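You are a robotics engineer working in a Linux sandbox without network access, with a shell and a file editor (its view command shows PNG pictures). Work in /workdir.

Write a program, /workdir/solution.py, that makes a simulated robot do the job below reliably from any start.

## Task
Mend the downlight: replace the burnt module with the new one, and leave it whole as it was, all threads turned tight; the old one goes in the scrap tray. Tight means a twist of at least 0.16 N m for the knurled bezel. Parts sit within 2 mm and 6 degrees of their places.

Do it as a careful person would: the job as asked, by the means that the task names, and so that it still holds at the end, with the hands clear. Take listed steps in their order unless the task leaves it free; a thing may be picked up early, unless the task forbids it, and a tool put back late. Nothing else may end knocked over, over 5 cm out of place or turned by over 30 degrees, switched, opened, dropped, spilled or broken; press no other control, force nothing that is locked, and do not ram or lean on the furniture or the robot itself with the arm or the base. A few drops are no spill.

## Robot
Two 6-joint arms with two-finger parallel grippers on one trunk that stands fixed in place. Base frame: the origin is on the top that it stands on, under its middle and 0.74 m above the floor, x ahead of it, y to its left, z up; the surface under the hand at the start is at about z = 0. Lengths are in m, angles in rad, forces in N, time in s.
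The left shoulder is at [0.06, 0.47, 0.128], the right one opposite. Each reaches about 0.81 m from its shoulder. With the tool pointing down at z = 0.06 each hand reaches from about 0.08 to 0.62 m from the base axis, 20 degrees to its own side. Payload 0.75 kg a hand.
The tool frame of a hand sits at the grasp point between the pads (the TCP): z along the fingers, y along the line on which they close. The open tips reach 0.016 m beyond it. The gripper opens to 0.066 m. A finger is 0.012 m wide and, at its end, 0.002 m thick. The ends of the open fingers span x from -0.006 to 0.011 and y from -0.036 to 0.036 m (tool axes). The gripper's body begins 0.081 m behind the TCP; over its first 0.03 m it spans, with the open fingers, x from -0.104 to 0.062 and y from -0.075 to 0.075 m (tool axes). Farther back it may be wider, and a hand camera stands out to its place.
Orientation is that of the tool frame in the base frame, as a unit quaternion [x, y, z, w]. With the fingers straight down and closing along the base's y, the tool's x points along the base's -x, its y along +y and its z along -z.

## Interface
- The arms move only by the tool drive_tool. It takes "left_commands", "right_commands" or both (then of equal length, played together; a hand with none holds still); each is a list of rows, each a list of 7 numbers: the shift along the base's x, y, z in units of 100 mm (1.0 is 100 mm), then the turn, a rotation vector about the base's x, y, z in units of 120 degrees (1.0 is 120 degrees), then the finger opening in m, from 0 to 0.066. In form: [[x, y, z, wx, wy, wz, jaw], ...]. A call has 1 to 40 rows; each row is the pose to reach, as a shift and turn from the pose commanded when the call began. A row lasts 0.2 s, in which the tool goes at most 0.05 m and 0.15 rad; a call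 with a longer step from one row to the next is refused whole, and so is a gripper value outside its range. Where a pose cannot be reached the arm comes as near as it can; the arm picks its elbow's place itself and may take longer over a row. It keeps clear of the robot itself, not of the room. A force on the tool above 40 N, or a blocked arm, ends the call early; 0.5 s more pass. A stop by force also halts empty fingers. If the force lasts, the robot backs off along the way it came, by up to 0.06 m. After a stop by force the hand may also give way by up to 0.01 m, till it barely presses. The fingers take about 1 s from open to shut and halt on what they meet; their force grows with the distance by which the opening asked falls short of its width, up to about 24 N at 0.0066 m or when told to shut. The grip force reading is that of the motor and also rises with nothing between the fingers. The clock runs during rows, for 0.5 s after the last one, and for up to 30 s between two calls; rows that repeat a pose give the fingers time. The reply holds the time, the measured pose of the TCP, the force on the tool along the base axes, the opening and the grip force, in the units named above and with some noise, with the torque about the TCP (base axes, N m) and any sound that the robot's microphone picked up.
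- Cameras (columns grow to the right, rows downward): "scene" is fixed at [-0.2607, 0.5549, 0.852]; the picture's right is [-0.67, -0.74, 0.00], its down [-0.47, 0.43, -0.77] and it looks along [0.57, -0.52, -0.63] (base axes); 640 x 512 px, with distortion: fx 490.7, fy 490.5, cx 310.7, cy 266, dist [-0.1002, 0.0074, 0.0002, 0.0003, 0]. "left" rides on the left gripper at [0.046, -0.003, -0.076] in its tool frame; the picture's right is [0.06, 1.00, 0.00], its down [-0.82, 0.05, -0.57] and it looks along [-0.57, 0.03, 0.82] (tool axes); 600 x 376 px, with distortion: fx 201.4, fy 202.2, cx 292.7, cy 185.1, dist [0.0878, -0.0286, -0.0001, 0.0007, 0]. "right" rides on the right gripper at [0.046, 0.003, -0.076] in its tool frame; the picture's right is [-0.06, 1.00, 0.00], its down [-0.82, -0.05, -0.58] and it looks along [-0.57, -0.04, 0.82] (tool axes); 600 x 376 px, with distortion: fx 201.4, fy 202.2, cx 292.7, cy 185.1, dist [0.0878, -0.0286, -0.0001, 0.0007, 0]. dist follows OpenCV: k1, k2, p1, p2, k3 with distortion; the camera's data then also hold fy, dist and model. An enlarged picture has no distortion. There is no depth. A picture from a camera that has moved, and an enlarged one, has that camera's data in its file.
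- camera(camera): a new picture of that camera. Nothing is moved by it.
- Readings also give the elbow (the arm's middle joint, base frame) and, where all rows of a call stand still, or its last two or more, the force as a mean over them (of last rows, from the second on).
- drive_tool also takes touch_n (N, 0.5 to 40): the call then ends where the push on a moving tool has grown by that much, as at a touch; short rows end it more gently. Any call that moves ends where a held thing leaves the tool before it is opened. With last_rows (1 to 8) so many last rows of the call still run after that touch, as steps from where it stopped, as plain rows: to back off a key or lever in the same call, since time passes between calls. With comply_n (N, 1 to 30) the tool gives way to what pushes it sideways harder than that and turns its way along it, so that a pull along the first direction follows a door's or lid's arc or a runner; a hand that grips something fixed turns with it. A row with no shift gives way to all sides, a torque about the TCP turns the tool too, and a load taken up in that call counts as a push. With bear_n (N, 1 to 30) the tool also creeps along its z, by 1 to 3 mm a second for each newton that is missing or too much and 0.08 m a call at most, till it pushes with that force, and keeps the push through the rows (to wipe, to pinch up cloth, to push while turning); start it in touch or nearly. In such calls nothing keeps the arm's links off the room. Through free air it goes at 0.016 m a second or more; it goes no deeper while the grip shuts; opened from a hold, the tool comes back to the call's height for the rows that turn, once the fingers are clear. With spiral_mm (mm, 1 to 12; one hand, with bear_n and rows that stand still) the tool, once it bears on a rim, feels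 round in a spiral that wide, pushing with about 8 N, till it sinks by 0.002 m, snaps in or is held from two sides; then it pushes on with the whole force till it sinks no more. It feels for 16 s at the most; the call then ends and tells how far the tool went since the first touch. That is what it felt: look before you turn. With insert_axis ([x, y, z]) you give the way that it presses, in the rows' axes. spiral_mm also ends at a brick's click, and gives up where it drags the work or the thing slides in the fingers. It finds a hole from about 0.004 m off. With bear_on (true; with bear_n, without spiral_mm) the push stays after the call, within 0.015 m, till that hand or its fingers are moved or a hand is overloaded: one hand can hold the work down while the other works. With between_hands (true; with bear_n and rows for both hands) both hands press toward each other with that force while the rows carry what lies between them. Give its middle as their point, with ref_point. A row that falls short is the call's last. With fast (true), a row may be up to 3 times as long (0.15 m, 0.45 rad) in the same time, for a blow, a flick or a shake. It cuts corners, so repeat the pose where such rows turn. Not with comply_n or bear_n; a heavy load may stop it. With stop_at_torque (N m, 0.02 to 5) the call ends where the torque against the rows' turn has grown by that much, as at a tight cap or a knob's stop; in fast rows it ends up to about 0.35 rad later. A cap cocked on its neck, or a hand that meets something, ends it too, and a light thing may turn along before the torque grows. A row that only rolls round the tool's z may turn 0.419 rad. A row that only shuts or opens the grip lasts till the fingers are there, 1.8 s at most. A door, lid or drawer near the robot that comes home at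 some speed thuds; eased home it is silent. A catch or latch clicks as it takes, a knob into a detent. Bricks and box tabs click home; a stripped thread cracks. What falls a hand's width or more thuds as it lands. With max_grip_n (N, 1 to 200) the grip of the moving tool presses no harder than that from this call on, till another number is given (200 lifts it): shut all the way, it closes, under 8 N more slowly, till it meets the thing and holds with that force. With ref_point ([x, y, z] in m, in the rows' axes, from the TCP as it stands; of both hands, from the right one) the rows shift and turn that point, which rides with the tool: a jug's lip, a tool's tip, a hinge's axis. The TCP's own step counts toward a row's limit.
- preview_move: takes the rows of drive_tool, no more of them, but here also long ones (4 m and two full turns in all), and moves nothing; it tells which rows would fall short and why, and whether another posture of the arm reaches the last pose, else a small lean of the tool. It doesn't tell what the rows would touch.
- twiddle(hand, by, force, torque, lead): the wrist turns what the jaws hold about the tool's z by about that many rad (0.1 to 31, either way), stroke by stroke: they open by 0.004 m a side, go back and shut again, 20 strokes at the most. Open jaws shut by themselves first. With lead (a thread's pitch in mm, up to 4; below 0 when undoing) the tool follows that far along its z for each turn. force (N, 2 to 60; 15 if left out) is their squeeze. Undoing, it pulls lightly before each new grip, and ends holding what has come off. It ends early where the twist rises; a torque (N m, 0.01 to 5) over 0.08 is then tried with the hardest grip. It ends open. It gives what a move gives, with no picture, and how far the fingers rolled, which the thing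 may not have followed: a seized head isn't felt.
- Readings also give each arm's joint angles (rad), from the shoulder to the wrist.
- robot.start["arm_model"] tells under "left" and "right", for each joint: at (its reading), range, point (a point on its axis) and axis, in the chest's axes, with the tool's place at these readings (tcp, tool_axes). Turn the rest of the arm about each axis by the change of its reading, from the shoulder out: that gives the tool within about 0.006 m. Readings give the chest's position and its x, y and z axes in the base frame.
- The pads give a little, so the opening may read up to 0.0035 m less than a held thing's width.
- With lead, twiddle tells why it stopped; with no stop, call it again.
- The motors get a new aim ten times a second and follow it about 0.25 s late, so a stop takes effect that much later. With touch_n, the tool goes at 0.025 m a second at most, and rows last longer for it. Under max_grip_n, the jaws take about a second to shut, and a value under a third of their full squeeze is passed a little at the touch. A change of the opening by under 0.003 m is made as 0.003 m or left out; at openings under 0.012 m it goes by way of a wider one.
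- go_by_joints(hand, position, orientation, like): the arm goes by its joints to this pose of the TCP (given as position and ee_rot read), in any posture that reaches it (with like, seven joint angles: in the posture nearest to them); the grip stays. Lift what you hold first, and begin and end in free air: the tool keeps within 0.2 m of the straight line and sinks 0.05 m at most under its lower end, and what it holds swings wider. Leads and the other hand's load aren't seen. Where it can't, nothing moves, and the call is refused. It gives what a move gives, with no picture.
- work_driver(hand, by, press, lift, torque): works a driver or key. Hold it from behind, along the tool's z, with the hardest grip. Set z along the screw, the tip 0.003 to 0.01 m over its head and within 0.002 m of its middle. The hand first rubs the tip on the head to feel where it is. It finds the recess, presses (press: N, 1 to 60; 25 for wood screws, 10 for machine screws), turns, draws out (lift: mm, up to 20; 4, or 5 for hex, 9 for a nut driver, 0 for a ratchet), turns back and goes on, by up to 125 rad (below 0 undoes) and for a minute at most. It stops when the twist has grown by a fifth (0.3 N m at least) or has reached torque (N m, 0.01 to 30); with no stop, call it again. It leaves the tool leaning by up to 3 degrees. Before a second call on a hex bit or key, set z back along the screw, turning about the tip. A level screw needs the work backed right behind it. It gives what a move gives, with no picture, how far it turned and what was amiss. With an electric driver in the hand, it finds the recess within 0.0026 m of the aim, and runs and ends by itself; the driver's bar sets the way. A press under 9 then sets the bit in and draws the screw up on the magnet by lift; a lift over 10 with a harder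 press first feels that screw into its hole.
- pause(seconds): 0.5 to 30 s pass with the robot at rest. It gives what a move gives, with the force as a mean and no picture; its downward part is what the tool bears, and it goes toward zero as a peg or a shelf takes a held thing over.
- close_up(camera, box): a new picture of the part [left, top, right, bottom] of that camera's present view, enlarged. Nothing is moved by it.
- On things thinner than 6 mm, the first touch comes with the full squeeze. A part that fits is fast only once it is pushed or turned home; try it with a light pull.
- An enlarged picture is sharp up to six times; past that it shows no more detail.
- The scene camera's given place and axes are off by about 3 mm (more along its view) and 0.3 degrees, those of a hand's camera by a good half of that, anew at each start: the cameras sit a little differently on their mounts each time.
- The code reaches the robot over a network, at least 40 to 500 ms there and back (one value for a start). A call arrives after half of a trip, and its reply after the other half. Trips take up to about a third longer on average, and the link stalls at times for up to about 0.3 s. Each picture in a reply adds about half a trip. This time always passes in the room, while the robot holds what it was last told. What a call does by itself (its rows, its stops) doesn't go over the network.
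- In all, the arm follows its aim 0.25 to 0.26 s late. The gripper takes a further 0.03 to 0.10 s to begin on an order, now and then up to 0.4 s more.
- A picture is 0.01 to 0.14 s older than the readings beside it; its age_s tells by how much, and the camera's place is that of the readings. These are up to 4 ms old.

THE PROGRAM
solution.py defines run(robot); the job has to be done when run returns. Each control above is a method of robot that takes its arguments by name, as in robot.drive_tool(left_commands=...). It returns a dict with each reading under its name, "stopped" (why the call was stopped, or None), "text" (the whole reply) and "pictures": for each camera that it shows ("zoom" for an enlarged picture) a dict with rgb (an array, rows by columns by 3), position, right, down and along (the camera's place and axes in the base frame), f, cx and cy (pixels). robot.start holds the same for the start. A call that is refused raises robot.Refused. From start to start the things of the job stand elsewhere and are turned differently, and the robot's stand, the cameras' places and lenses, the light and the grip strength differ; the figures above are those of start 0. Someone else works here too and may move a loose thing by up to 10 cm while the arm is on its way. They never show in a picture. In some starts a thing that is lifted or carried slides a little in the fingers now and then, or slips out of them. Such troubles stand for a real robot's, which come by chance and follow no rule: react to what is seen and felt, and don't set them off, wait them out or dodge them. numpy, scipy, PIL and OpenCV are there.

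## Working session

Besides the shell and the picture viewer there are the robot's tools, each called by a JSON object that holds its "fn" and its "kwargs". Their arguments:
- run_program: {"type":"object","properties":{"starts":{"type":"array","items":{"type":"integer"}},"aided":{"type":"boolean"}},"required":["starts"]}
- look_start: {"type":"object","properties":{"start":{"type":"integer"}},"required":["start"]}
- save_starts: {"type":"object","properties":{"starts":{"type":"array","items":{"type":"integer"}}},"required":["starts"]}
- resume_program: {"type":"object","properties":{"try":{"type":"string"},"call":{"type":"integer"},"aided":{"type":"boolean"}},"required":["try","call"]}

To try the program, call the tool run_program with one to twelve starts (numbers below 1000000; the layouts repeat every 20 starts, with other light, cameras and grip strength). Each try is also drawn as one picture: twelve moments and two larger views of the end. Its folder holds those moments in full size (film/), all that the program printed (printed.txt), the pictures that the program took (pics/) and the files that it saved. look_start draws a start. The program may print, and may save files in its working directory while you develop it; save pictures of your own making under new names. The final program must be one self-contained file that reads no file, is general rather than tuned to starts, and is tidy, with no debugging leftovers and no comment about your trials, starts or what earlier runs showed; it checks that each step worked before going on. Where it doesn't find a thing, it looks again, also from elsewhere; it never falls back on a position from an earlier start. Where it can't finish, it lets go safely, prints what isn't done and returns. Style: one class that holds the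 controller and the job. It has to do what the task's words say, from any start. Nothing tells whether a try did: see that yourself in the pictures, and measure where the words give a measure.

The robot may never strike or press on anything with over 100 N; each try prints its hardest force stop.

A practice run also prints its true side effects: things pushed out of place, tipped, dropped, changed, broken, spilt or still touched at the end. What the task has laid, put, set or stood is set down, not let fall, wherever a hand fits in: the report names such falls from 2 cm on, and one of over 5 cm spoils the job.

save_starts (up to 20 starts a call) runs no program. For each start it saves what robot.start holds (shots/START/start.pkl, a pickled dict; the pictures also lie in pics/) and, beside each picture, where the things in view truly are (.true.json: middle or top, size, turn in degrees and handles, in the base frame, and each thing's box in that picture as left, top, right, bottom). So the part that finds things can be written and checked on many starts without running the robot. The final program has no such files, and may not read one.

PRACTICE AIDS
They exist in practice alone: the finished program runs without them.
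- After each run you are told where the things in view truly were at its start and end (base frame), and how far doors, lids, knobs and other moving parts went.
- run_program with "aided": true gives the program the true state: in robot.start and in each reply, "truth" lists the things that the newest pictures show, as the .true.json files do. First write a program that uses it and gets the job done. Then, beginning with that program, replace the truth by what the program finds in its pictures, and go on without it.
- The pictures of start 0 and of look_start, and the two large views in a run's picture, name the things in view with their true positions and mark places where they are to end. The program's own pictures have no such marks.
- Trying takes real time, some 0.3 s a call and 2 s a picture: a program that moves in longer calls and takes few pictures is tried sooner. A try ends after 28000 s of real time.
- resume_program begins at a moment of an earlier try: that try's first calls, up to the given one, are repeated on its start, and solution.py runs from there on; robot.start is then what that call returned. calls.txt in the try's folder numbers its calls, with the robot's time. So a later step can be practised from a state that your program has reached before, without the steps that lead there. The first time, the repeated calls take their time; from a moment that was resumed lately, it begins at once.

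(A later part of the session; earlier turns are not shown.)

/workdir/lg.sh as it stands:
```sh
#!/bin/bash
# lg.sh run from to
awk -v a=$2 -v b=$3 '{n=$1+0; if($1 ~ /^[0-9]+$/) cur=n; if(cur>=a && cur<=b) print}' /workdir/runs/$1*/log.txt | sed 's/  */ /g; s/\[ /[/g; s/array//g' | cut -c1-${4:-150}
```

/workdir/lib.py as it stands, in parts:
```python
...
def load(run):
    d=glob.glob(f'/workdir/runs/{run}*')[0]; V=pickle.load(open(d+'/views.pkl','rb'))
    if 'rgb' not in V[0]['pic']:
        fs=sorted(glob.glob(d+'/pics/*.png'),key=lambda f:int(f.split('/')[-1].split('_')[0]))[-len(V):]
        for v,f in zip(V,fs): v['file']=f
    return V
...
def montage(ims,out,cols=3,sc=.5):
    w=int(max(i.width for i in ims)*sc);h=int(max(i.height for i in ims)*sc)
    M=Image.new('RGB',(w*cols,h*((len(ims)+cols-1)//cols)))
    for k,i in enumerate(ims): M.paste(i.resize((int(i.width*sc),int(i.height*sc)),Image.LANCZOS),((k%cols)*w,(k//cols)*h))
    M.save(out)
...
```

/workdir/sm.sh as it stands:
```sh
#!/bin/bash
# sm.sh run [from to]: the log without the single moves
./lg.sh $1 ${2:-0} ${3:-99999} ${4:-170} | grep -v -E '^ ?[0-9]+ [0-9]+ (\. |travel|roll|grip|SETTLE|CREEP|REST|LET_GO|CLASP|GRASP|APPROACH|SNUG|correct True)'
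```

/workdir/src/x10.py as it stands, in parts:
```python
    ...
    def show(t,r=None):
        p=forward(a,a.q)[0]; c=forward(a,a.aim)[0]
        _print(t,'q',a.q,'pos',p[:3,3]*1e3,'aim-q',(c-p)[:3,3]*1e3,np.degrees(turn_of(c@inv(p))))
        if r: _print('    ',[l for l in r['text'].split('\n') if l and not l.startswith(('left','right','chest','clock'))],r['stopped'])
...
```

{"fn": "run_program", "kwargs": {"starts": [112,113,114,115,116,117,118,119,120,121,122,123]}}

```text
start 112: the program ran to its end; ended at 580 s after 413 calls; force stops 0; side effects: none; picture: runs/043_start112/film.png
truly, at the start (base frame, m): new module middle [0.142, -0.062, 0.008], turned -130.0 degrees; frosted lens middle [0.367, 0.0, 0.091], turned -90.0 degrees; knurled bezel middle [0.367, 0.0, 0.074], turned -90.0 degrees; scrap tray top [0.357, 0.285, 0.004], turned -87.0 degrees; scrap tray middle [0.357, 0.285, 0.018], turned -87.0 degrees; leaflet middle [0.618, 0.061, 0.133], turned -93.0 degrees
truly, at the end (base frame, m): frosted lens middle [0.368, 0.0, 0.091], turned -91.0 degrees; knurled bezel middle [0.367, 0.0, 0.075], turned 115.0 degrees; burnt module middle [0.357, 0.287, 0.012], turned -62.0 degrees; scrap tray top [0.357, 0.285, 0.004], turned -87.0 degrees; scrap tray middle [0.357, 0.285, 0.018], turned -87.0 degrees
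Trouble: the new module is nowhere to be seen.
The bezel is down and holds a twist of over 0.24 N m.
The downlight is mended.

start 113: the program ran to its end; ended at 519 s after 407 calls; force stops 0; side effects: none; picture: runs/043_start113/film.png
truly, at the start (base frame, m): new module middle [0.404, -0.097, 0.008], turned -46.0 degrees; frosted lens middle [0.367, 0.0, 0.091], turned -90.0 degrees; knurled bezel middle [0.367, 0.0, 0.074], turned -90.0 degrees; scrap tray top [0.357, 0.285, 0.004], turned -87.0 degrees; scrap tray middle [0.357, 0.285, 0.018], turned -87.0 degrees; leaflet middle [0.594, 0.043, 0.133], turned -99.0 degrees
truly, at the end (base frame, m): frosted lens middle [0.367, -0.001, 0.091], turned -90.0 degrees; knurled bezel middle [0.367, 0.0, 0.075], turned 160.0 degrees; burnt module middle [0.356, 0.284, 0.012], turned -64.0 degrees; scrap tray top [0.357, 0.285, 0.004], turned -87.0 degrees; scrap tray middle [0.357, 0.285, 0.018], turned -87.0 degrees
The bezel is down and holds a twist of over 0.25 N m.
The downlight is mended.

start 114: the program ran to its end; ended at 496 s after 345 calls; force stops 0; side effects: none; picture: runs/043_start114/film.png
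truly, at the start (base frame, m): new module middle [0.271, 0.043, 0.008], turned 126.0 degrees; frosted lens middle [0.367, 0.0, 0.091], turned -90.0 degrees; knurled bezel middle [0.367, 0.0, 0.074], turned -90.0 degrees; scrap tray top [0.357, 0.285, 0.004], turned -87.0 degrees; scrap tray middle [0.357, 0.285, 0.018], turned -87.0 degrees; leaflet middle [0.602, -0.004, 0.133], turned -97.0 degrees
truly, at the end (base frame, m): frosted lens middle [0.367, 0.0, 0.09], turned -90.0 degrees; knurled bezel middle [0.367, 0.0, 0.075], turned 116.0 degrees; burnt module middle [0.355, 0.287, 0.012], turned -66.0 degrees; scrap tray top [0.357, 0.285, 0.004], turned -87.0 degrees; scrap tray middle [0.357, 0.285, 0.018], turned -87.0 degrees
The bezel is down and holds a twist of over 0.27 N m.
The downlight is mended.

start 115: the program ran to its end; ended at 561 s after 401 calls; force stops 0; side effects: none; picture: runs/043_start115/film.png
truly, at the start (base frame, m): new module middle [0.2, -0.187, 0.008], turned 24.0 degrees; frosted lens middle [0.317, 0.0, 0.091], turned -90.0 degrees; knurled bezel middle [0.317, 0.0, 0.074], turned -90.0 degrees; scrap tray top [0.307, 0.285, 0.004], turned -87.0 degrees; scrap tray middle [0.307, 0.285, 0.018], turned -87.0 degrees; leaflet middle [0.56, -0.106, 0.133], turned -85.0 degrees
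truly, at the end (base frame, m): frosted lens middle [0.316, 0.0, 0.091], turned -91.0 degrees; knurled bezel middle [0.317, 0.0, 0.075], turned 142.0 degrees; burnt module middle [0.306, 0.286, 0.012], turned -66.0 degrees; scrap tray top [0.307, 0.285, 0.004], turned -87.0 degrees; scrap tray middle [0.307, 0.285, 0.018], turned -87.0 degrees
The bezel is down and holds a twist of over 0.25 N m.
The downlight is mended.

start 116: the program ran to its end; ended at 506 s after 384 calls; force stops 0; side effects: none; picture: runs/043_start116/film.png
truly, at the start (base frame, m): new module middle [0.449, 0.077, 0.008], turned -47.0 degrees; frosted lens middle [0.367, 0.0, 0.091], turned -90.0 degrees; knurled bezel middle [0.367, 0.0, 0.074], turned -90.0 degrees; scrap tray top [0.357, 0.285, 0.004], turned -87.0 degrees; leaflet middle [0.608, -0.119, 0.133], turned -88.0 degrees; scrap tray middle [0.357, 0.285, 0.018], turned -87.0 degrees
truly, at the end (base frame, m): frosted lens middle [0.368, -0.001, 0.091], turned -90.0 degrees; knurled bezel middle [0.367, 0.0, 0.075], turned 59.0 degrees; burnt module middle [0.356, 0.286, 0.012], turned -66.0 degrees; scrap tray top [0.357, 0.285, 0.004], turned -87.0 degrees; scrap tray middle [0.357, 0.285, 0.018], turned -87.0 degrees
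The bezel is down and holds a twist of over 0.27 N m.
The downlight is mended.

start 117: the program ran to its end; ended at 436 s after 375 calls; force stops 0; side effects: none; picture: runs/043_start117/film.png
truly, at the start (base frame, m): new module middle [0.359, -0.132, 0.008], turned 4.0 degrees; frosted lens middle [0.367, 0.05, 0.091], turned -90.0 degrees; knurled bezel middle [0.367, 0.05, 0.074], turned -90.0 degrees; scrap tray top [0.357, 0.335, 0.004], turned -87.0 degrees; scrap tray middle [0.357, 0.335, 0.018], turned -87.0 degrees; leaflet middle [0.561, 0.05, 0.133], turned -93.0 degrees
truly, at the end (base frame, m): frosted lens middle [0.367, 0.049, 0.091], turned -88.0 degrees; knurled bezel middle [0.367, 0.05, 0.075], turned 117.0 degrees; burnt module middle [0.359, 0.333, 0.012], turned -60.0 degrees; scrap tray top [0.357, 0.335, 0.004], turned -87.0 degrees; scrap tray middle [0.357, 0.335, 0.018], turned -87.0 degrees
The bezel is down and holds a twist of over 0.27 N m.
The downlight is mended.

start 118: the program ran to its end; ended at 575 s after 379 calls; force stops 0; side effects: none; picture: runs/043_start118/film.png
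truly, at the start (base frame, m): new module middle [0.369, -0.221, 0.008], turned 58.0 degrees; frosted lens middle [0.367, -0.05, 0.091], turned -90.0 degrees; knurled bezel middle [0.367, -0.05, 0.074], turned -90.0 degrees; scrap tray top [0.357, 0.235, 0.004], turned -87.0 degrees; leaflet middle [0.539, -0.083, 0.133], turned -86.0 degrees; scrap tray middle [0.357, 0.235, 0.018], turned -87.0 degrees
truly, at the end (base frame, m): frosted lens middle [0.366, -0.05, 0.091], turned -91.0 degrees; knurled bezel middle [0.367, -0.05, 0.074], turned 101.0 degrees; burnt module middle [0.358, 0.231, 0.012], turned -47.0 degrees; scrap tray top [0.357, 0.235, 0.004], turned -87.0 degrees; scrap tray middle [0.357, 0.235, 0.018], turned -87.0 degrees
The bezel is down and holds a twist of over 0.27 N m.
The downlight is mended.

start 119: the program ran to its end; ended at 451 s after 371 calls; force stops 0; side effects: none; picture: runs/043_start119/film.png
truly, at the start (base frame, m): new module middle [0.154, -0.211, 0.008], turned 3.0 degrees; frosted lens middle [0.367, -0.05, 0.091], turned -90.0 degrees; knurled bezel middle [0.367, -0.05, 0.074], turned -90.0 degrees; scrap tray top [0.357, 0.235, 0.004], turned -87.0 degrees; scrap tray middle [0.357, 0.235, 0.018], turned -87.0 degrees; leaflet middle [0.583, -0.107, 0.133], turned -86.0 degrees
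truly, at the end (base frame, m): frosted lens middle [0.367, -0.049, 0.09], turned -90.0 degrees; knurled bezel middle [0.367, -0.05, 0.075], turned 113.0 degrees; burnt module middle [0.353, 0.234, 0.012], turned -48.0 degrees; scrap tray top [0.357, 0.236, 0.004], turned -87.0 degrees; scrap tray middle [0.357, 0.236, 0.018], turned -87.0 degrees; screw holder middle [0.267, 0.81, 0.008], turned -90.0 degrees
The bezel is down and holds a twist of over 0.27 N m.
The downlight is mended.

start 120: the program ran to its end; ended at 560 s after 468 calls; force stops 0; side effects: none; picture: runs/043_start120/film.png
truly, at the start (base frame, m): new module middle [0.236, -0.304, 0.008], turned 68.0 degrees; frosted lens middle [0.367, -0.15, 0.091], turned -90.0 degrees; knurled bezel middle [0.367, -0.15, 0.074], turned -90.0 degrees; scrap tray top [0.357, 0.135, 0.004], turned -87.0 degrees; leaflet middle [0.551, -0.249, 0.133], turned -87.0 degrees; screw holder middle [0.267, 0.71, 0.008], turned -90.0 degrees; scrap tray middle [0.357, 0.135, 0.018], turned -87.0 degrees
truly, at the end (base frame, m): round reflector middle [0.368, -0.149, 0.08], turned -89.0 degrees; frosted lens middle [0.368, -0.15, 0.091], turned -89.0 degrees; knurled bezel middle [0.367, -0.15, 0.075], turned 71.0 degrees; burnt module middle [0.359, 0.135, 0.012], turned -31.0 degrees; scrap tray top [0.357, 0.135, 0.004], turned -87.0 degrees; screw holder middle [0.267, 0.71, 0.008], turned -90.0 degrees; leaflet middle [0.551, -0.249, 0.133], turned -87.0 degrees; scrap tray middle [0.357, 0.135, 0.018], turned -87.0 degrees
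Trouble: the bezel is not in the hand as it should be.
The bezel is down and holds a twist of over 0.28 N m.
The downlight is mended.

start 121: the program ran to its end; ended at 512 s after 378 calls; force stops 0; side effects: none; picture: runs/043_start121/film.png
truly, at the start (base frame, m): new module middle [0.266, -0.196, 0.008], turned -11.0 degrees; frosted lens middle [0.367, -0.15, 0.091], turned -90.0 degrees; knurled bezel middle [0.367, -0.15, 0.074], turned -90.0 degrees; scrap tray top [0.357, 0.135, 0.004], turned -87.0 degrees; scrap tray middle [0.357, 0.135, 0.018], turned -87.0 degrees; leaflet middle [0.559, -0.037, 0.133], turned -87.0 degrees
truly, at the end (base frame, m): frosted lens middle [0.367, -0.149, 0.091], turned -90.0 degrees; knurled bezel middle [0.367, -0.15, 0.075], turned 116.0 degrees; burnt module middle [0.358, 0.134, 0.012], turned -49.0 degrees; scrap tray top [0.357, 0.135, 0.004], turned -87.0 degrees; scrap tray middle [0.357, 0.135, 0.018], turned -87.0 degrees
The bezel is down and holds a twist of over 0.24 N m.
The downlight is mended.

start 122: the program ran to its end; ended at 639 s after 459 calls; force stops 0; side effects: none; picture: runs/043_start122/film.png
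truly, at the start (base frame, m): new module middle [0.09, -0.259, 0.008], turned 104.0 degrees; frosted lens middle [0.267, -0.1, 0.091], turned -90.0 degrees; knurled bezel middle [0.267, -0.1, 0.074], turned -90.0 degrees; scrap tray top [0.257, 0.185, 0.004], turned -87.0 degrees; leaflet middle [0.481, -0.191, 0.133], turned -99.0 degrees; scrap tray middle [0.257, 0.185, 0.018], turned -87.0 degrees
truly, at the end (base frame, m): round reflector middle [0.268, -0.099, 0.08], turned -92.0 degrees; frosted lens middle [0.268, -0.099, 0.091], turned -92.0 degrees; knurled bezel middle [0.267, -0.1, 0.075], turned 121.0 degrees; burnt module middle [0.257, 0.187, 0.012], turned -54.0 degrees; scrap tray top [0.257, 0.185, 0.004], turned -87.0 degrees; scrap tray middle [0.257, 0.185, 0.018], turned -87.0 degrees; leaflet middle [0.481, -0.191, 0.133], turned -99.0 degrees; screw holder middle [0.167, 0.76, 0.008], turned -90.0 degrees
Trouble: the reflector with its lens is not in the hand as it should be.
Trouble: the bezel is not in the hand as it should be.
The bezel is down and holds a twist of over 0.25 N m.
The downlight is mended.

start 123: the program ran to its end; ended at 508 s after 376 calls; force stops 0; side effects: none; picture: runs/043_start123/film.png
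truly, at the start (base frame, m): new module middle [0.25, -0.169, 0.008], turned 38.0 degrees; frosted lens middle [0.317, -0.05, 0.091], turned -90.0 degrees; knurled bezel middle [0.317, -0.05, 0.074], turned -90.0 degrees; scrap tray top [0.307, 0.235, 0.004], turned -87.0 degrees; leaflet middle [0.507, -0.187, 0.133], turned -92.0 degrees; scrap tray middle [0.307, 0.235, 0.018], turned -87.0 degrees
truly, at the end (base frame, m): round reflector middle [0.316, -0.05, 0.08], turned -91.0 degrees; frosted lens middle [0.316, -0.05, 0.091], turned -91.0 degrees; knurled bezel middle [0.317, -0.05, 0.075], turned 115.0 degrees; burnt module middle [0.31, 0.233, 0.012], turned -33.0 degrees; scrap tray top [0.307, 0.235, 0.004], turned -87.0 degrees; scrap tray middle [0.307, 0.235, 0.018], turned -87.0 degrees; leaflet middle [0.507, -0.187, 0.133], turned -92.0 degrees
The bezel is down and holds a twist of over 0.26 N m.
The downlight is mended.
```

```bash
cd /workdir; ./sm.sh 043_start112 0 70 170 | head -60 | sed "s/{.*}//"; for s in 120 122; do ./lg.sh 043_start$s 0 9999 160 | grep -B3 'Trouble'; done
```

```text
 0 0 ==== step 
 0 0 SURVEY
 6 15 locate lamp [368. 20.] 10
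 8 21 ==== step 
 9 21 locate scrap tray [348. 280.] 0
 9 21 ==== step 
 9 21 FIND
 9 21 scan scene new module
 11 21 sight scene [340.83 -70. 0. ] ['new '] None
 12 21 sight scene [137.22 -78.33 0. ] ['new '] share 0.82 score 141 new module at [132.6 -65.36 2.84] tilt 0.4 yaw 49.6
 12 21 ==== step 
 12 21 CALIBRATE
 26 64 ==== step 
 26 64 UNSCREW
 40 84 inspect bezel at [-0.28 -0.04 50.23] tilt 0.3 yaw -0.0 d [-0.28 -0.04 0.86] 0.3
 49 100 inspect bezel at [-0.19 0.23 51.61] tilt 0.3 yaw -0.0 d [-0.19 0.23 0.4 ] 0.3
 57 115 inspect bezel at [-0. -0.16 52.62] tilt 0.3 yaw -0.0 d [-0. -0.16 -0.01] 0.3
 64 129 inspect bezel at [0.08 -0.14 53.26] tilt 0.3 yaw -0.0 d [0.08 -0.14 -0.34] 0.3
 70 134 ==== step 
 70 134 TAKE bezel
329 395 . 5.0 r [-119.9 -3.7 8.5] tilt [0.6 0.5] q6 0.04 F [1.4, 1.3, -1.5] M [-0.03, -0.01, -0.02] w 0.0573
330 396 . 3.5 r [-117.4 -2.7 13.4] tilt [0. -0.3] q6 0.04 F [1.2, 2.5, -2.4] M [0.0, 0.02, -0.03] w 0.0562
331 396 inspect None
Trouble: the bezel is not in the hand as it should be.
122 197 travel err [1.6 2. 19.6] r [-99.5 -98.3 43.3] tilt [-0.4 -0.6] q6 0.04 F [0.7, 2.7, -0.9] M [0.0, 0.0, -0.02] w 0.0439
123 198 travel err [-2. 0.5 -2.7] r [-103.2 -100. 21. ] tilt [0.3 0.1] q6 0.06 F [0.3, 0.8, -0.4] M [0.02, -0.03, -0.02] w 0.0439
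124 198 inspect None
Trouble: the reflector with its lens is not in the hand as it should be.
--
318 438 . 5.0 r [-120.4 1.6 10. ] tilt [-0.1 0.5] q6 0.04 F [1.2, 3.2, -1.6] M [-0.04, 0.02, 0.0] w 0.0558
319 440 . 2.0 r [-119.3 2.2 11.7] tilt [-0. -0.] q6 0.06 F [0.9, 3.0, -1.5] M [0.01, 0.02, 0.07] w 0.0554
320 440 inspect None
Trouble: the bezel is not in the hand as it should be.
```

```bash
cd /workdir; ./sm.sh 043_start112 170 290 170 | sed "s/{.*}//" | grep -v -E '==== step' | head -70
```

```text
171 231 sight left [356.23 307.47 12.17] ['burn'] share 0.69 score 90 burnt module at [356.53 307.7 3.2 ] tilt 0.1 yaw -119.9
171 231 TAKE new module
174 237 sight left [132.6 -65.36 7.63] ['new '] None
174 237 FIND
174 237 scan scene new module
176 237 sight scene [132.5 -62.5 0. ] ['new '] share 0.81 score 142 new module at [133.24 -67.34 1.01] tilt 0.5 yaw 49.4
176 237 TAKE new module
179 245 sight left [133.24 -67.34 7.67] ['new '] None
179 245 FIND
179 245 scan scene new module
181 245 sight scene [337.14 -66.07 0. ] ['new '] None
182 245 sight scene [376.67 -85. 0. ] ['new '] share 0.70 score 39 new module at [378.8 -35.02 1.57] tilt 130.7 yaw 138.1 REJECTED
183 245 sight scene [391. 185. 0.] ['new '] None
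183 245 scan left new module
184 245 scan right new module
186 245 sight right [362.5 -75. 0. ] ['new '] None
187 245 sight right [315. -75. 0.] ['new '] None
188 245 sight right [405. -65. 0.] ['new '] None
188 245 REVIEW
190 271 sight left [368. 20. 0.] ['new '] None
192 275 sight left [368. 20. 0.] ['new '] None
194 281 sight left [368. 20. 0.] ['new '] None
195 286 scan scene new module
197 286 sight scene [191.25 -37.5 0. ] ['new '] None
198 286 sight scene [348. -72. 0.] ['new '] None
199 286 sight scene [152.86 31.43 0. ] ['new '] None
200 303 scan right new module
202 303 sight right [305. 440. 0.] ['new '] None
203 303 sight right [426.25 462.5 0. ] ['new '] None
204 303 sight right [388.33 465. 0. ] ['new '] None
205 314 scan right new module
207 314 sight right [165. 2.5 0. ] ['new '] None
208 314 sight right [29.5 -47.5 0. ] ['new '] None
209 314 sight right [350. -65. 0.] ['new '] None
210 322 scan right new module
212 322 sight right [388.33 -78.33 0. ] ['new '] None
213 322 sight right [352.5 -92.5 0. ] ['new '] None
214 329 scan right new module
217 334 scan left new module
219 334 sight left [503.33 -110. 0. ] ['new '] None
220 334 sight left [-5. 75. 0.] ['new '] None
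221 334 sight left [532. 296. 0.] ['new '] None
222 343 scan left new module
224 343 sight left [33.33 56.67 0. ] ['new '] None
225 343 sight left [506.25 -117.5 0. ] ['new '] None
226 350 scan left new module
228 352 scan left new module
Trouble: the new module is nowhere to be seen.
230 354 ==== recover 
233 358 REVIEW
235 362 sight left [368. 20. 0.] ['new '] None
237 365 sight left [368. 20. 0.] ['new '] None
239 371 sight left [368. 20. 0.] ['new '] None
239 371 FIND
239 371 scan scene new module
241 371 sight scene [132.33 -64.33 0. ] ['new '] share 0.82 score 143 new module at [132.94 -66.65 1.98] tilt 0.4 yaw 49.3
241 371 TAKE new module
243 383 sight left [132.94 -66.65 7.66] ['new '] share 0.86 score 156 new module at [142.46 -42.73 0.81] tilt 0.1 yaw 49.5
245 386 sight left [142.45 -42.72 7.5 ] ['new '] share 0.87 score 156 new module at [142.6 -42.64 0.66] tilt 0.1 yaw 49.5
257 396 inspect new module at [142.76 -41.83 12.89] tilt 0.7 yaw 50.0 d [-0.08 0.16 0.71] 0.1
257 396 SEAT left
260 404 inspect new module at [2.82 -0. 91.21] tilt 0.5 yaw -89.4 d [0.66 -0.83 0.02] 0.2
274 417 REVIEW
276 418 sight left [368. 20. 0.] ['new '] share 0.78 score 131 new module at [0.21 -0.36 60.1 ] tilt 0.2 yaw 89.6
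276 418 TAKE reflector
278 421 sight left [190.59 18.85 13. ] ['refl', 'lens', 'refl'] share 0.94 score 211 reflector with its lens at [190.41 19.01 0.12] tilt 0.0 yaw 180.0
288 431 inspect reflector with its lens at [189.88 18.75 11.24] tilt 1.1 yaw 180.0 d [-0.09 -0.24 0.54] 0.4
288 431 SEAT left
```

```bash
cd /workdir; grep -H "locate lamp" runs/0{35,39,40,41,42,43}*/log.txt | sed 's/  */ /g' | awk '$2>1 || $1 !~ /:$/' | cut -c1-100; python - <<'E'
from lib import *
ims=[]
for r in '043_start112','041_start94':
    for v in load(r)[:4]:
        im=Image.open(v['file']).convert('RGB'); ImageDraw.Draw(im).text((3,3),f"{r} {v['n']} {v['tag']}",fill=(255,0,255)); ims.append(im)
montage(ims,'mine/show.png',4,.62)
E
```

```text
runs/039_start79/log.txt: 4 10 locate lamp [362. -52.] 0
runs/040_start94/log.txt: 6 15 locate lamp [348. 26.] 10
runs/041_start94/log.txt: 6 15 locate lamp [348. 26.] 10
runs/043_start112/log.txt: 6 15 locate lamp [368. 20.] 10
runs/043_start114/log.txt: 4 10 locate lamp [372. -8.] 0
runs/043_start116/log.txt: 6 15 locate lamp [368. -4.] 0
```

View /workdir/mine/show.png

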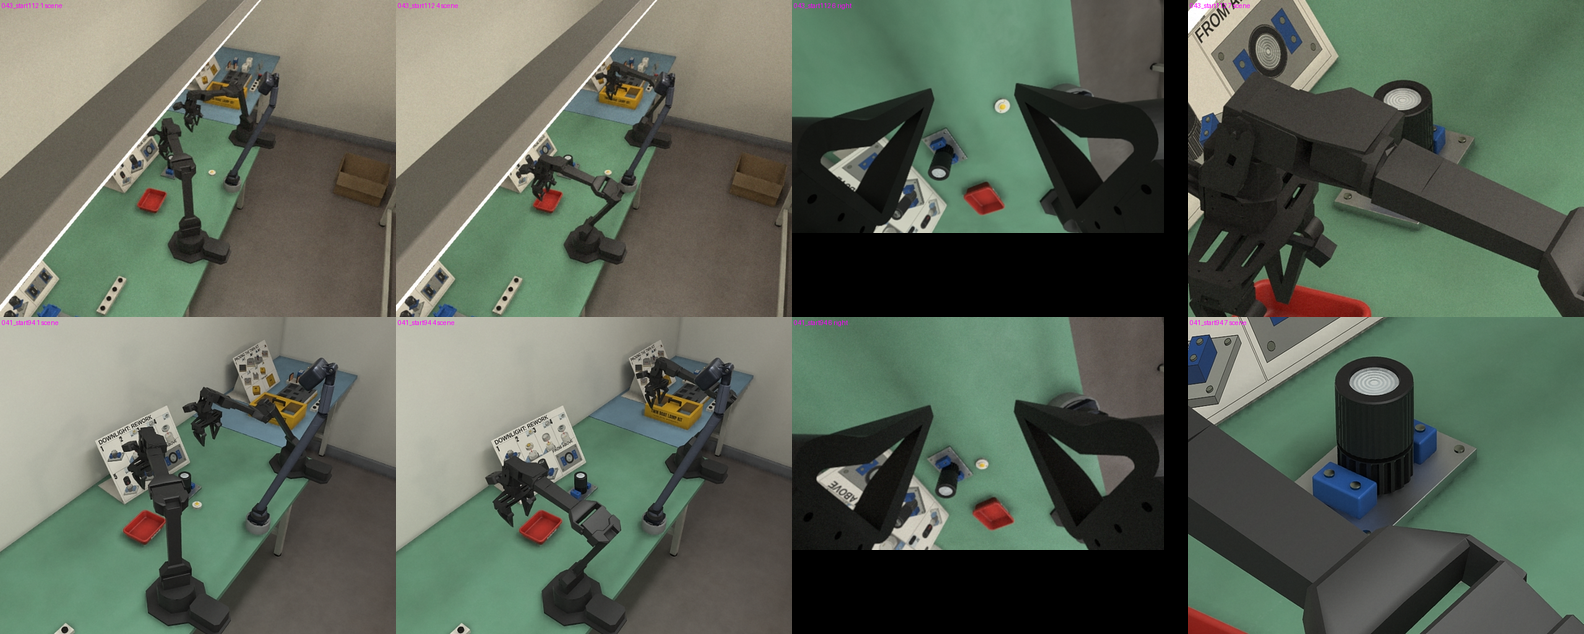

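```bash
cd /workdir; ls; wc -l src/*; cat src/d_job.py
```

```text
__pycache__
an1.py
an2.py
an20.py
an21.py
an22.py
an23.py
an24.py
an25.py
an26.py
an27.py
an28.py
an29.py
an3.py
an30.py
an31.py
an32.py
an33.py
an4.py
an40.py
an41.py
an42.py
an43.py
an44.py
an45.py
an46.py
an47.py
an48.py
an5.py
an50.py
an51.py
an52.py
an53.py
an6.py
an60.py
an61.py
an62.py
an63.py
an64.py
an65.py
an66.py
an67.py
an7.py
an70.py
an71.py
an72.py
an73.py
an74.py
an8.py
an80.py
an81.py
an82.py
an83.py
b.sh
ba.py
ba1.py
ba2.py
const0.py
ctl.py
ctl2.py
ctl3.py
e1.py
e10.py
e11.py
e2.py
e3.py
e4.py
e5.py
e6.py
e7.py
e8.py
e9.py
ed.py
explib.py
fin.sh
head.py
jq.py
kin.py
lg.sh
lib.py
lint.py
mine
mont.py
p1.py
p2.py
p3.py
p4.py
p5.py
pics
runs
shots
show.py
sm.sh
solution.py
src
src_old1
src_old2
src_old3
src_old4
src_old5
src_old6
src_old7
src_old8
src_old9
start0
t1.py
t2.py
t3.py
t42.sh
vis.py
   176 src/a_geom.py
   552 src/b_vision.py
   467 src/c_ctl.py
   446 src/d_job.py
    70 src/dev.py
     1 src/mark.py
    21 src/x1.py
    23 src/x10.py
    18 src/x11.py
    28 src/x2.py
    26 src/x3.py
     8 src/x4.py
    19 src/x5.py
    18 src/x6.py
     4 src/x7.py
    49 src/x8.py
    23 src/x9.py
     4 src/z_run.py
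  1953 total

    # ------------------------------------------------------------ getting ready

    def survey(self):
        """Find the lamp, and choose the arm that works there."""
        rough = self.locate(LAMP, "scene")
        view = self.look("scene", rough[:3, 3] + 0.04 * UP, 0.1)
        found = fit(view, slide(view, rough, lamp_outline, 60)[0], lamp_outline, (0.02, 0.02, 0.02, 1e-4, 1e-4, 0.15),
                    (20, 12, 6, 3))
        self.jig = frame(rough[:3, 3], UP * yaw_of(found.pose if found.share > 0.4 else rough))
        self.places = {part: shifted(self.jig, UP * part.seat) for part in (BURNT, REFLECTOR, LENS, BEZEL)}
        self.worker, self.lost_at = self.arms["left" if rough[1, 3] > -0.025 else "right"], rough[:3, 3]
        self.rest(self.other(self.worker))

    def sight_jig(self, arm, rough):
        """Correct an arm's model by a look at the jig, if that is made out."""
        view, guesses = self.look(arm.side, self.jig[:3, 3] + 0.04 * UP, 0.09 if rough else 0.065), [self.jig]
        if rough:
            turns = np.vstack([(0, 0, 0), 0.08 * np.eye(3), -0.08 * np.eye(3)])
            guesses = [slide(view, self.jig @ frame(turn=turn), lamp_outline, 70)[0] for turn in turns]
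        found = best_of([fit(view, guess, lamp_outline, reaches=(12, 8, 4, 3, 3) if rough else (8, 4, 3))
                         for guess in guesses], 0.8 if rough else 0.6)
        return found and self.correct(arm, view, found, self.jig, [1e-4] * 3 + [1e-3] * 3) is not None

    def calibrate(self):
        """Learn the working arm's errors by looking at the jig from several sides."""
        arm, middle = self.worker, self.jig[:3, 3]
        bearing, sightings = self.bearing(arm, middle), 0
        self.rest(self.other(arm))
        self.uncalibrate(arm)
        for heading, lean, offset in 2 * [
                (0, 0.2, (-0.02, 0, 0.16)), (0, 0.3, (0, 0, 0.125)), (0.8, 0.4, (-0.05, -0.05, 0.14)),
                (-0.8, 0.4, (-0.05, 0.05, 0.14)), *((turn, 0, (-0.005, 0, 0.125)) for turn in (-2, 2, 0))]:
            point = place(frame(middle, UP * bearing), offset) + UP * (0 if sightings else 0.01)
            self.travel(arm, tool_pose(point, bearing + heading, lean))
            if (sightings and self.sight_jig(arm, rough=False)) or self.sight_jig(arm, rough=True):
                sightings += 1
            if sightings >= 6 and heading == lean == 0:
                self.calibrated = True
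                return
        raise RuntimeError("the hand's camera does not make out the jig")

    # ------------------------------------------------------------ taking

    def placer(self, part):
        """The arm that puts a part where it belongs."""
        if part is BURNT:
            return min(self.arms.values(), key=lambda arm: apart(self.tray[:3, 3], arm.shoulder))
        return self.worker

    def taker(self, part, point):
        """The arm that takes a part from a place: the one that puts it where it belongs, if it reaches that far."""
        if self.at_lamp(point):
            return self.worker
        return min(self.arms.values(),
                   key=lambda arm: (max(REACH, apart(point, arm.shoulder)), arm is not self.placer(part)))

    def opening(self, part, point):
        return OPEN if self.at_lamp(point) else min(OPEN, 2 * part.radius + 0.017)

    def crowding(self, tool, points, posts):
        """A cost for a hand that comes near posts, the trunk or the back of the bench."""
        outside, back = place(tool, points), max(place(tool, PADS)[0] + 0.02, self.back())
        astray = max(0, 0.075 - apart(outside, 0).min(), (outside @ (1, 0, -0.7)).max() - back)
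        return 1000 * max(0, lift(outside, posts, 0.003, 3)) + 100 * astray

    def grasps(self, arm, part, pose):
        """The costs and tool poses of the ways to take a part, the best first.

        A good one has room and a clear view, differs from those tried, and lets the part be seated or righted."""
        point = place(pose, UP * (part.hold if tilt_of(pose) < 1 else part.waist))
        point[2] = max(point[2], base_of(part, pose)[2] + 0.009)
        bearing, posts = self.bearing(arm, point), self.obstacles(but=part)
        points = np.vstack([hull(self.opening(part, point)) - back * UP for back in (0, HOVER / 2, HOVER)])
        sightline, options = np.linspace(PADS, arm.mount[:3, 3] - HOVER * UP, 8)[1:], []
        for heading in bearing + np.linspace(-2.6, 2.6, 53):
            for lean in LEANS[0] + 0.02, -0.3, 0, LEAN, 0.6, LEANS[1] - 0.01:
                tool = tool_pose((0, 0, 0), heading, lean)
                square = swing(tool[:3, 1], unit(tool[:3, 1] - pose[:3, 2] * (pose[:3, 2] @ tool[:3, 1])))
                if norm(square) < 0.35:
                    tool = frame(point, square) @ tool
                    cost = laying(part, pose[:3, 2] @ tool[:3, :3])[0] + 3 * norm(square) ** 2
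                    cost += 0.1 * (heading - bearing) ** 2 + 0.5 * (lean - LEAN) ** 2
                    cost += self.crowding(tool, points, posts)
                    cost += 100 * max(0, lift(place(tool, sightline), posts, 0.015, 10))
                    cost += 4 * sum(likeness(tool, tried) for tried in self.tried)
                    if part is NEW and arm is self.worker:
                        at_pins = heading + self.pin_turn(pose) - self.bearing(arm, self.jig[:3, 3])
                        cost += 0.5 * wrap(at_pins, np.pi) ** 2
                    options.append((cost, tool))
        options.sort(key=itemgetter(0))
        return ((cost, tool) for cost, tool in options if self.reaches(arm, tool, tool @ frame(-HOVER * UP)))

    def give_up(self, part, pose):
        """Note that a part is not to be had where it was thought to be."""
        self.forget(part)
        self.bare.append(middle_of(part, pose))

    def best_grasp(self, arm, part, pose):
        for _, tool in self.grasps(arm, part, pose):
            return tool
        self.give_up(part, pose)
        raise RuntimeError(f"the {part.name} is out of reach")

    def hover(self, arm, part, pose, goal):
        """Stand back from a grasp and look; gives the part that is seen there, if any."""
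        self.lost_at, seen = middle_of(part, pose), None
        try:
            self.hop(arm, goal @ frame(-HOVER * UP))
            seen = self.sight(arm.side, self.lost_at)
        finally:
            if not seen:
                self.give_up(part, pose)
                self.tried.append(goal)
        return seen

    def approach(self, arm, part, pose):
        """Hover over a part and see how it lies; gives its pose and the tool's for it, or None if it has gone."""
        goal = self.best_grasp(arm, part, pose)
        for _ in range(3):
            seen = self.hover(arm, part, pose, goal)
            top, pose = self.uppermost(seen) if seen else (None, None)
            if top is not part:
                return None
            before, goal = goal, self.best_grasp(arm, part, pose)
            if likeness(before, goal) > 0.75:
                break
        return pose, goal

    def grasp(self, arm, part, pose, goal):
        """Come down round a part and shut the fingers on it, with their tips just clear of what it lies on."""
        self.forget(part)
        self.tried.append(goal)
        self.travel(arm, shifted(goal, UP * (post_of(part, pose)[2] + 0.012 - place(goal, PADS)[2])))
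        short = self.creep(arm, goal, 0.007)
        if short > 0.004:
            raise RuntimeError(f"the fingers meet something on their way to the {part.name}")
        if short > 0.001:
            goal = shifted(goal, UP * (short + 0.0015))
            self.creep(arm, goal)
        self.settle(arm, goal, 0.001)
        self.grip(arm, 0)
        if not self.holds(arm, part):
            raise RuntimeError(f"the fingers missed the {part.name}")
        arm.part, arm.held = part, inv(self.hand(arm)) @ pose

    def take(self, wanted):
        """Pick up a part from the lamp or the bench, or first what lies on it."""
        part, pose = self.uppermost(wanted)
        point = middle_of(part, pose)
        arm = self.taker(part, point)
        self.rest(self.other(arm))
        arm.jaw = self.opening(part, point)
        plan = self.approach(arm, part, pose)
        if plan:
            self.grasp(arm, part, *plan)
            start, nested = self.hand(arm), (part.entry - part.seat) * self.at_lamp(point)
            if self.creep(arm, shifted(start, UP * (nested + 0.012)), 0.005) > 0.006 and nested:
                self.creep(arm, start)
                self.screwed = part is BEZEL
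                self.release(arm)
                raise RuntimeError(f"the {part.name} is stuck")
            self.check_hold(arm)
            self.tried, self.bare, self.lenient = [], [], False

    # ------------------------------------------------------------ putting down

    def handy(self, arm):
        """Whether the part in a hand is held so that it can go to its place."""
        return laying(arm.part, arm.held[:3, 2])[0] < 0.2

    def free_spot(self, arm, relay=False):
        """A bare place on the bench near the lamp; for a relay, one that both arms reach."""
        spots, middle, posts = grid((0.13, 0.45), (-0.45, 0.45), 0.01), self.jig[:3, 3], self.obstacles()
        clutter = coverage(self.look("scene"), spots, ("not green", np.vstack([ring(0.02, 0), ring(0.05, 0)])))
        cost, room = apart(spots, middle) + 0.3 * clutter, 0.07 if self.handy(arm) else 0.14
        limits = [(apart(spots[:, None, :2], posts[:, :2]) - posts[:, 3]).min(1) - room,
                  middle[0] - 0.02 - spots[:, 0], apart(spots, 0) - 0.1 - room]
        for user in self.arms.values() if relay else [arm]:
            limits += [REACH - 0.02 - apart(spots, user.shoulder), apart(spots, user.shoulder) - 0.24]
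        if not relay:
            cost += 0.5 * np.maximum(0, REACH - apart(spots, self.other(arm).shoulder))
        return spots[(cost - 30 * np.minimum(0, limits).sum(0)).argmin()]

    def carrying(self, arm, point, heading=None):
        """The tool pose that has the held part standing on a point, facing as it does or another way.

        Over the lamp, the new module's holes are in line with the pins."""
        up = laying(arm.part, arm.held[:3, 2])[1]
        tool = tool_pose(point, heading_of(self.hand(arm)) if heading is None else heading, lean_of(up))
        pose = frame(turn=swing(tool[:3, :3] @ up, UP)) @ tool @ arm.held
        if arm.part is NEW and self.at_lamp(point):
            pose = frame(turn=UP * self.pin_turn(pose)) @ pose
        return stood(arm.part, pose, point) @ inv(arm.held)

    def facing(self, arm, point):
        """The way to face at a point: along the arm if it can, or as suits the next grasp of a part to be righted."""
        part, bearing = arm.part, self.bearing(arm, point)

        def cost(heading):
            tool = self.carrying(arm, point, heading)
            q = self.joints_for(arm, tool)
            effort = 0.1 * (heading - bearing) ** 2 + 0.3 * q[3] ** 2 + 100 * (not is_easy(q))
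            if self.handy(arm) or not is_easy(q):
                return effort
            pose = stood(part, tool @ arm.held, point * LEVEL)
            regrasp = next(self.grasps(self.taker(part, point), part, pose), [30])[0]
            return effort + regrasp + self.crowding(pose @ inv(arm.held), hull(OPEN), self.obstacles())

        return min(bearing + np.linspace(-2.4, 2.4, 13), key=cost)

    def carry_to(self, arm, point):
        """Carry the held part to a point, and level it there if it has turned a little in the fingers."""
        for _ in range(3):
            self.hop(arm, self.carrying(arm, point, self.facing(arm, point)))
            if self.handy(arm):
                self.check_hold(arm)
            if not self.handy(arm) or norm(self.miss(arm, self.carrying(arm, point))[1]) < 0.04:
                return
            self.rise(arm, 0.008)

    def let_go(self, arm):
        """Open the fingers and rise clear of what they held."""
        part, arm.part = arm.part, None
        if arm.jaw == 0:
            self.grip(arm, min(OPEN, 2 * part.radius + 0.014) if part else OPEN)
        self.creep(arm, shifted(self.hand(arm), UP * ((part or BEZEL).radius + 0.002)), 0.008)
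        self.rise(arm, 0.018)

    def release(self, arm):
        """Leave the held part where it stands."""
        pose = self.hand(arm) @ arm.held
        self.places.update(pieces(arm.part, pose))
        self.lost_at = middle_of(arm.part, pose)
        self.let_go(arm)

    def set_down(self, arm, point):
        """Lower the held part on to a level surface, let it go and see how it stands."""
        self.carry_to(arm, point + 0.014 * UP)
        exact = arm is self.worker and self.handy(arm)
        if self.creep(arm, self.carrying(arm, point - UP * (0 if exact else 0.004))) > 0.012:
            raise RuntimeError(f"something is in the way of the {arm.part.name}")
        part = arm.part
        self.release(arm)
        if not self.sight(arm.side, self.lost_at):
            self.forget(part)
        if self.stack() and self.in_order():
            self.review()

    def scrap(self, arm):
        """Lay the held module in the tray, if that is still at its place."""
        point = self.tray[:3, 3]
        self.carry_to(arm, point + 0.06 * UP)
        self.tray = None
        self.tray = self.locate(TRAY, arm.side, "scene", self.other(arm).side)
        if apart(self.tray[:3, 3], point) < 0.015:
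            self.set_down(arm, self.tray[:3, 3] + TRAY_FLOOR * UP)

    def seat(self, arm):
        """Put the held part in its place on the lamp, unless it has turned too far in the fingers."""
        part, middle = arm.part, self.jig[:3, 3]
        for offset in (0, 0, 0), (0, 0, 0), *ring(0.001, 0, 4):
            self.carry_to(arm, middle + UP * (part.entry + 0.018))
            if not self.handy(arm):
                return
            entry = self.carrying(arm, middle + offset + UP * (part.entry + 0.003))
            if self.creep(arm, entry) > 0.004:
                raise RuntimeError(f"something is in the way of the {part.name}")
            self.settle(arm, entry, 0.0006)
            if self.creep(arm, shifted(entry, UP * (part.seat - part.entry - 0.003)), 0.003) < 0.0022:
                self.release(arm)
                self.review()
                return
            self.creep(arm, shifted(entry, UP * 0.005))
            self.rise(arm, 0.01)
        raise RuntimeError(f"the {part.name} does not go home")

    def deliver(self, arm):
        """Put the held part where it belongs; or else on the bench, to wait, to be righted or for the other arm."""
        relay = arm is not self.placer(arm.part)
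        if relay or not self.handy(arm) or not (arm.part is BURNT or self.is_due(arm.part)):
            self.set_down(arm, self.free_spot(arm, relay))
        elif arm.part is BURNT:
            self.scrap(arm)
        else:
            self.seat(arm)

    # ------------------------------------------------------------ the thread

    def clasp(self, arm, height, roll):
        """Take the bezel on the lamp with the hand upright and its last joint at an angle."""
        point = self.jig[:3, 3] + UP * (height + BEZEL.hold)
        bearing, arm.jaw = self.bearing(arm, point), OPEN
        goal = tool_pose(point, bearing - roll)
        if norm(self.miss(arm, goal)[0]) > 0.008:
            self.hop(arm, tool_pose(point + 0.04 * UP, bearing))
            self.roll(arm, roll - arm.q[5])
            self.travel(arm, shifted(goal, 0.03 * UP))
            self.creep(arm, goal, 0.007)
        else:
            self.roll(arm, roll - arm.q[5])
        self.settle(arm, goal, 0.001)
        self.grip(arm, 0)
        if not self.holds(arm, BEZEL):
            raise RuntimeError("the fingers missed the bezel")

    def unclasp(self, arm, guess):
        """Open the hand, turn it to the front and measure the height of the bezel."""
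        self.grip(arm, OPEN)
        for roll in 0, 0.8, -0.8:
            self.roll(arm, roll - arm.q[5])
            pose = self.inspect(arm, BEZEL, shifted(self.jig, UP * guess))
            if pose is not None:
                self.places[BEZEL] = pose
                return pose[2, 3]
        raise RuntimeError("the bezel is not seen on the lamp")

    def unscrew(self):
        """Turn the bezel out until it stops rising."""
        arm, height = self.worker, TIGHT_HEIGHT
        for _ in range(8):
            self.clasp(arm, height, ROLL_LIMIT)
            self.roll(arm, -2 * ROLL_LIMIT, 0.2)
            before, height = height, self.unclasp(arm, height + 0.001)
            if height > BEZEL.seat - 0.001 and height - before < 0.0009:
                self.screwed = False
                return self.let_go(arm)
        raise RuntimeError("the bezel does not come loose")

    def snug(self, arm, wanted):
        """Turn on in small steps until the twist is as wanted or the fingers slip; gives the twist reached."""
        start, twists = self.hand(arm), [0, 0]
        while len(twists) < 16 and np.mean(twists[-2:]) < wanted and arm.q[5] < ROLL_LIMIT + 0.1:
            self.roll(arm, 0.05)
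            if norm(self.miss(arm, start)[0][:2]) > 0.002:
                break
            twists.append(self.twist(arm))
        return np.convolve(twists, [0.5, 0.5]).max()

    def tighten(self):
        """Turn the bezel in until it is down and the twist has grown well beyond that of the running thread."""
        arm, height, running, wanted = self.worker, self.places[BEZEL][2, 3], [], 1.5 * TIGHT_TWIST
        self.screwed = True
        for _ in range(9):
            self.clasp(arm, height, -ROLL_LIMIT)
            growth = 0
            if self.roll(arm, 2 * ROLL_LIMIT, 0.2, stop_at_torque=0.1):
                idle = np.median(running or [0.1])
                growth = self.snug(arm, idle + wanted) - idle
            else:
                running.append(self.twist(arm))
            height = self.unclasp(arm, max(TIGHT_HEIGHT, height - 0.001))
            if growth >= wanted and height < TIGHT_HEIGHT + 0.001:
                self.tight = True
                print(f"The bezel is down and holds a twist of over {growth:.2f} N m.")
                return self.let_go(arm)
            if growth >= wanted:
                break
            if growth > TIGHT_TWIST / 2:
                wanted = max(TIGHT_TWIST, wanted - 0.03)
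        self.unscrew()
        self.take(BEZEL)
        raise RuntimeError("the bezel does not screw down tight")

    # ------------------------------------------------------------ the job

    def step(self):
        """Do the next thing that the places of the parts call for."""
        if self.jig is None:
            self.survey()
        elif self.tray is None:
            self.tray = self.locate(TRAY, "scene", *self.arms)
        elif self.holder():
            self.deliver(self.holder())
        elif self.missing():
            self.find()
        elif not self.calibrated:
            self.calibrate()
        elif not self.in_order() and self.screwed and BEZEL in self.stack():
            self.unscrew()
        elif not self.in_order():
            self.take(self.stack()[-1])
        elif not self.scrapped():
            self.take(BURNT)
        elif len(self.stack()) < len(MENDED):
            self.take(MENDED[len(self.stack())])
        else:
            self.tighten()

    def unload(self, arm):
        """Put down a part that may hang anywhere in the fingers, feeling for the bench."""
        self.creep(arm, shifted(self.hand(arm), 0.025 * UP), 0.008)
        spot = self.free_spot(arm)
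        self.hop(arm, self.carrying(arm, spot + 0.035 * UP, self.facing(arm, spot)), spare=0.025)
        self.creep(arm, self.carrying(arm, spot - 0.004 * UP))

    def free_hands(self):
        """Put down what is still held, and get the hands into free air."""
        self.ask("pause", seconds=1)
        for arm in self.arms.values():
            self.halt(arm)
            if arm.part and self.width(arm) > 0.01:
                self.unload(arm)
            if arm.part:
                self.lost_at = place(self.hand(arm), PADS)
            if arm.jaw == 0 or self.hand(arm)[2, 3] < 0.11:
                self.let_go(arm)

    def recover(self):
        self.free_hands()
        if self.calibrated:
            self.uncalibrate(self.other(self.worker))
            self.review()

    def withdraw(self):
        self.free_hands()
        for arm in self.arms.values():
            self.rest(arm)

    def works(self, action):
        try:
            action()
        except (RuntimeError, ValueError, cv2.error) as trouble:
            print(f"Trouble: {trouble}.")
            return False
        return True

    def undone(self):
        jobs = [] if self.scrapped() else ["the burnt module is not in the scrap tray"]
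        jobs += [f"the {part.name} is not fitted" for part in MENDED if self.jig is None or not self.seated(part)]
        return jobs if self.tight else jobs + ["the bezel is not tightened on the mended lamp"]

    def mend(self):
        """Work step by step, recovering from each trouble, until the lamp is whole or there is no getting on."""
        action, troubles = self.step, 0
        for _ in range(MOST_STEPS):
            if self.works(action):
                action = self.step
            else:
                action, troubles = self.recover, troubles + 1
            if self.tight or troubles > MOST_TROUBLES:
                break
        for _ in range(3):
            if self.works(self.withdraw):
                break
        print("Not done: " + "; ".join(self.undone()) + "." if self.undone() else "The downlight is mended.")
```

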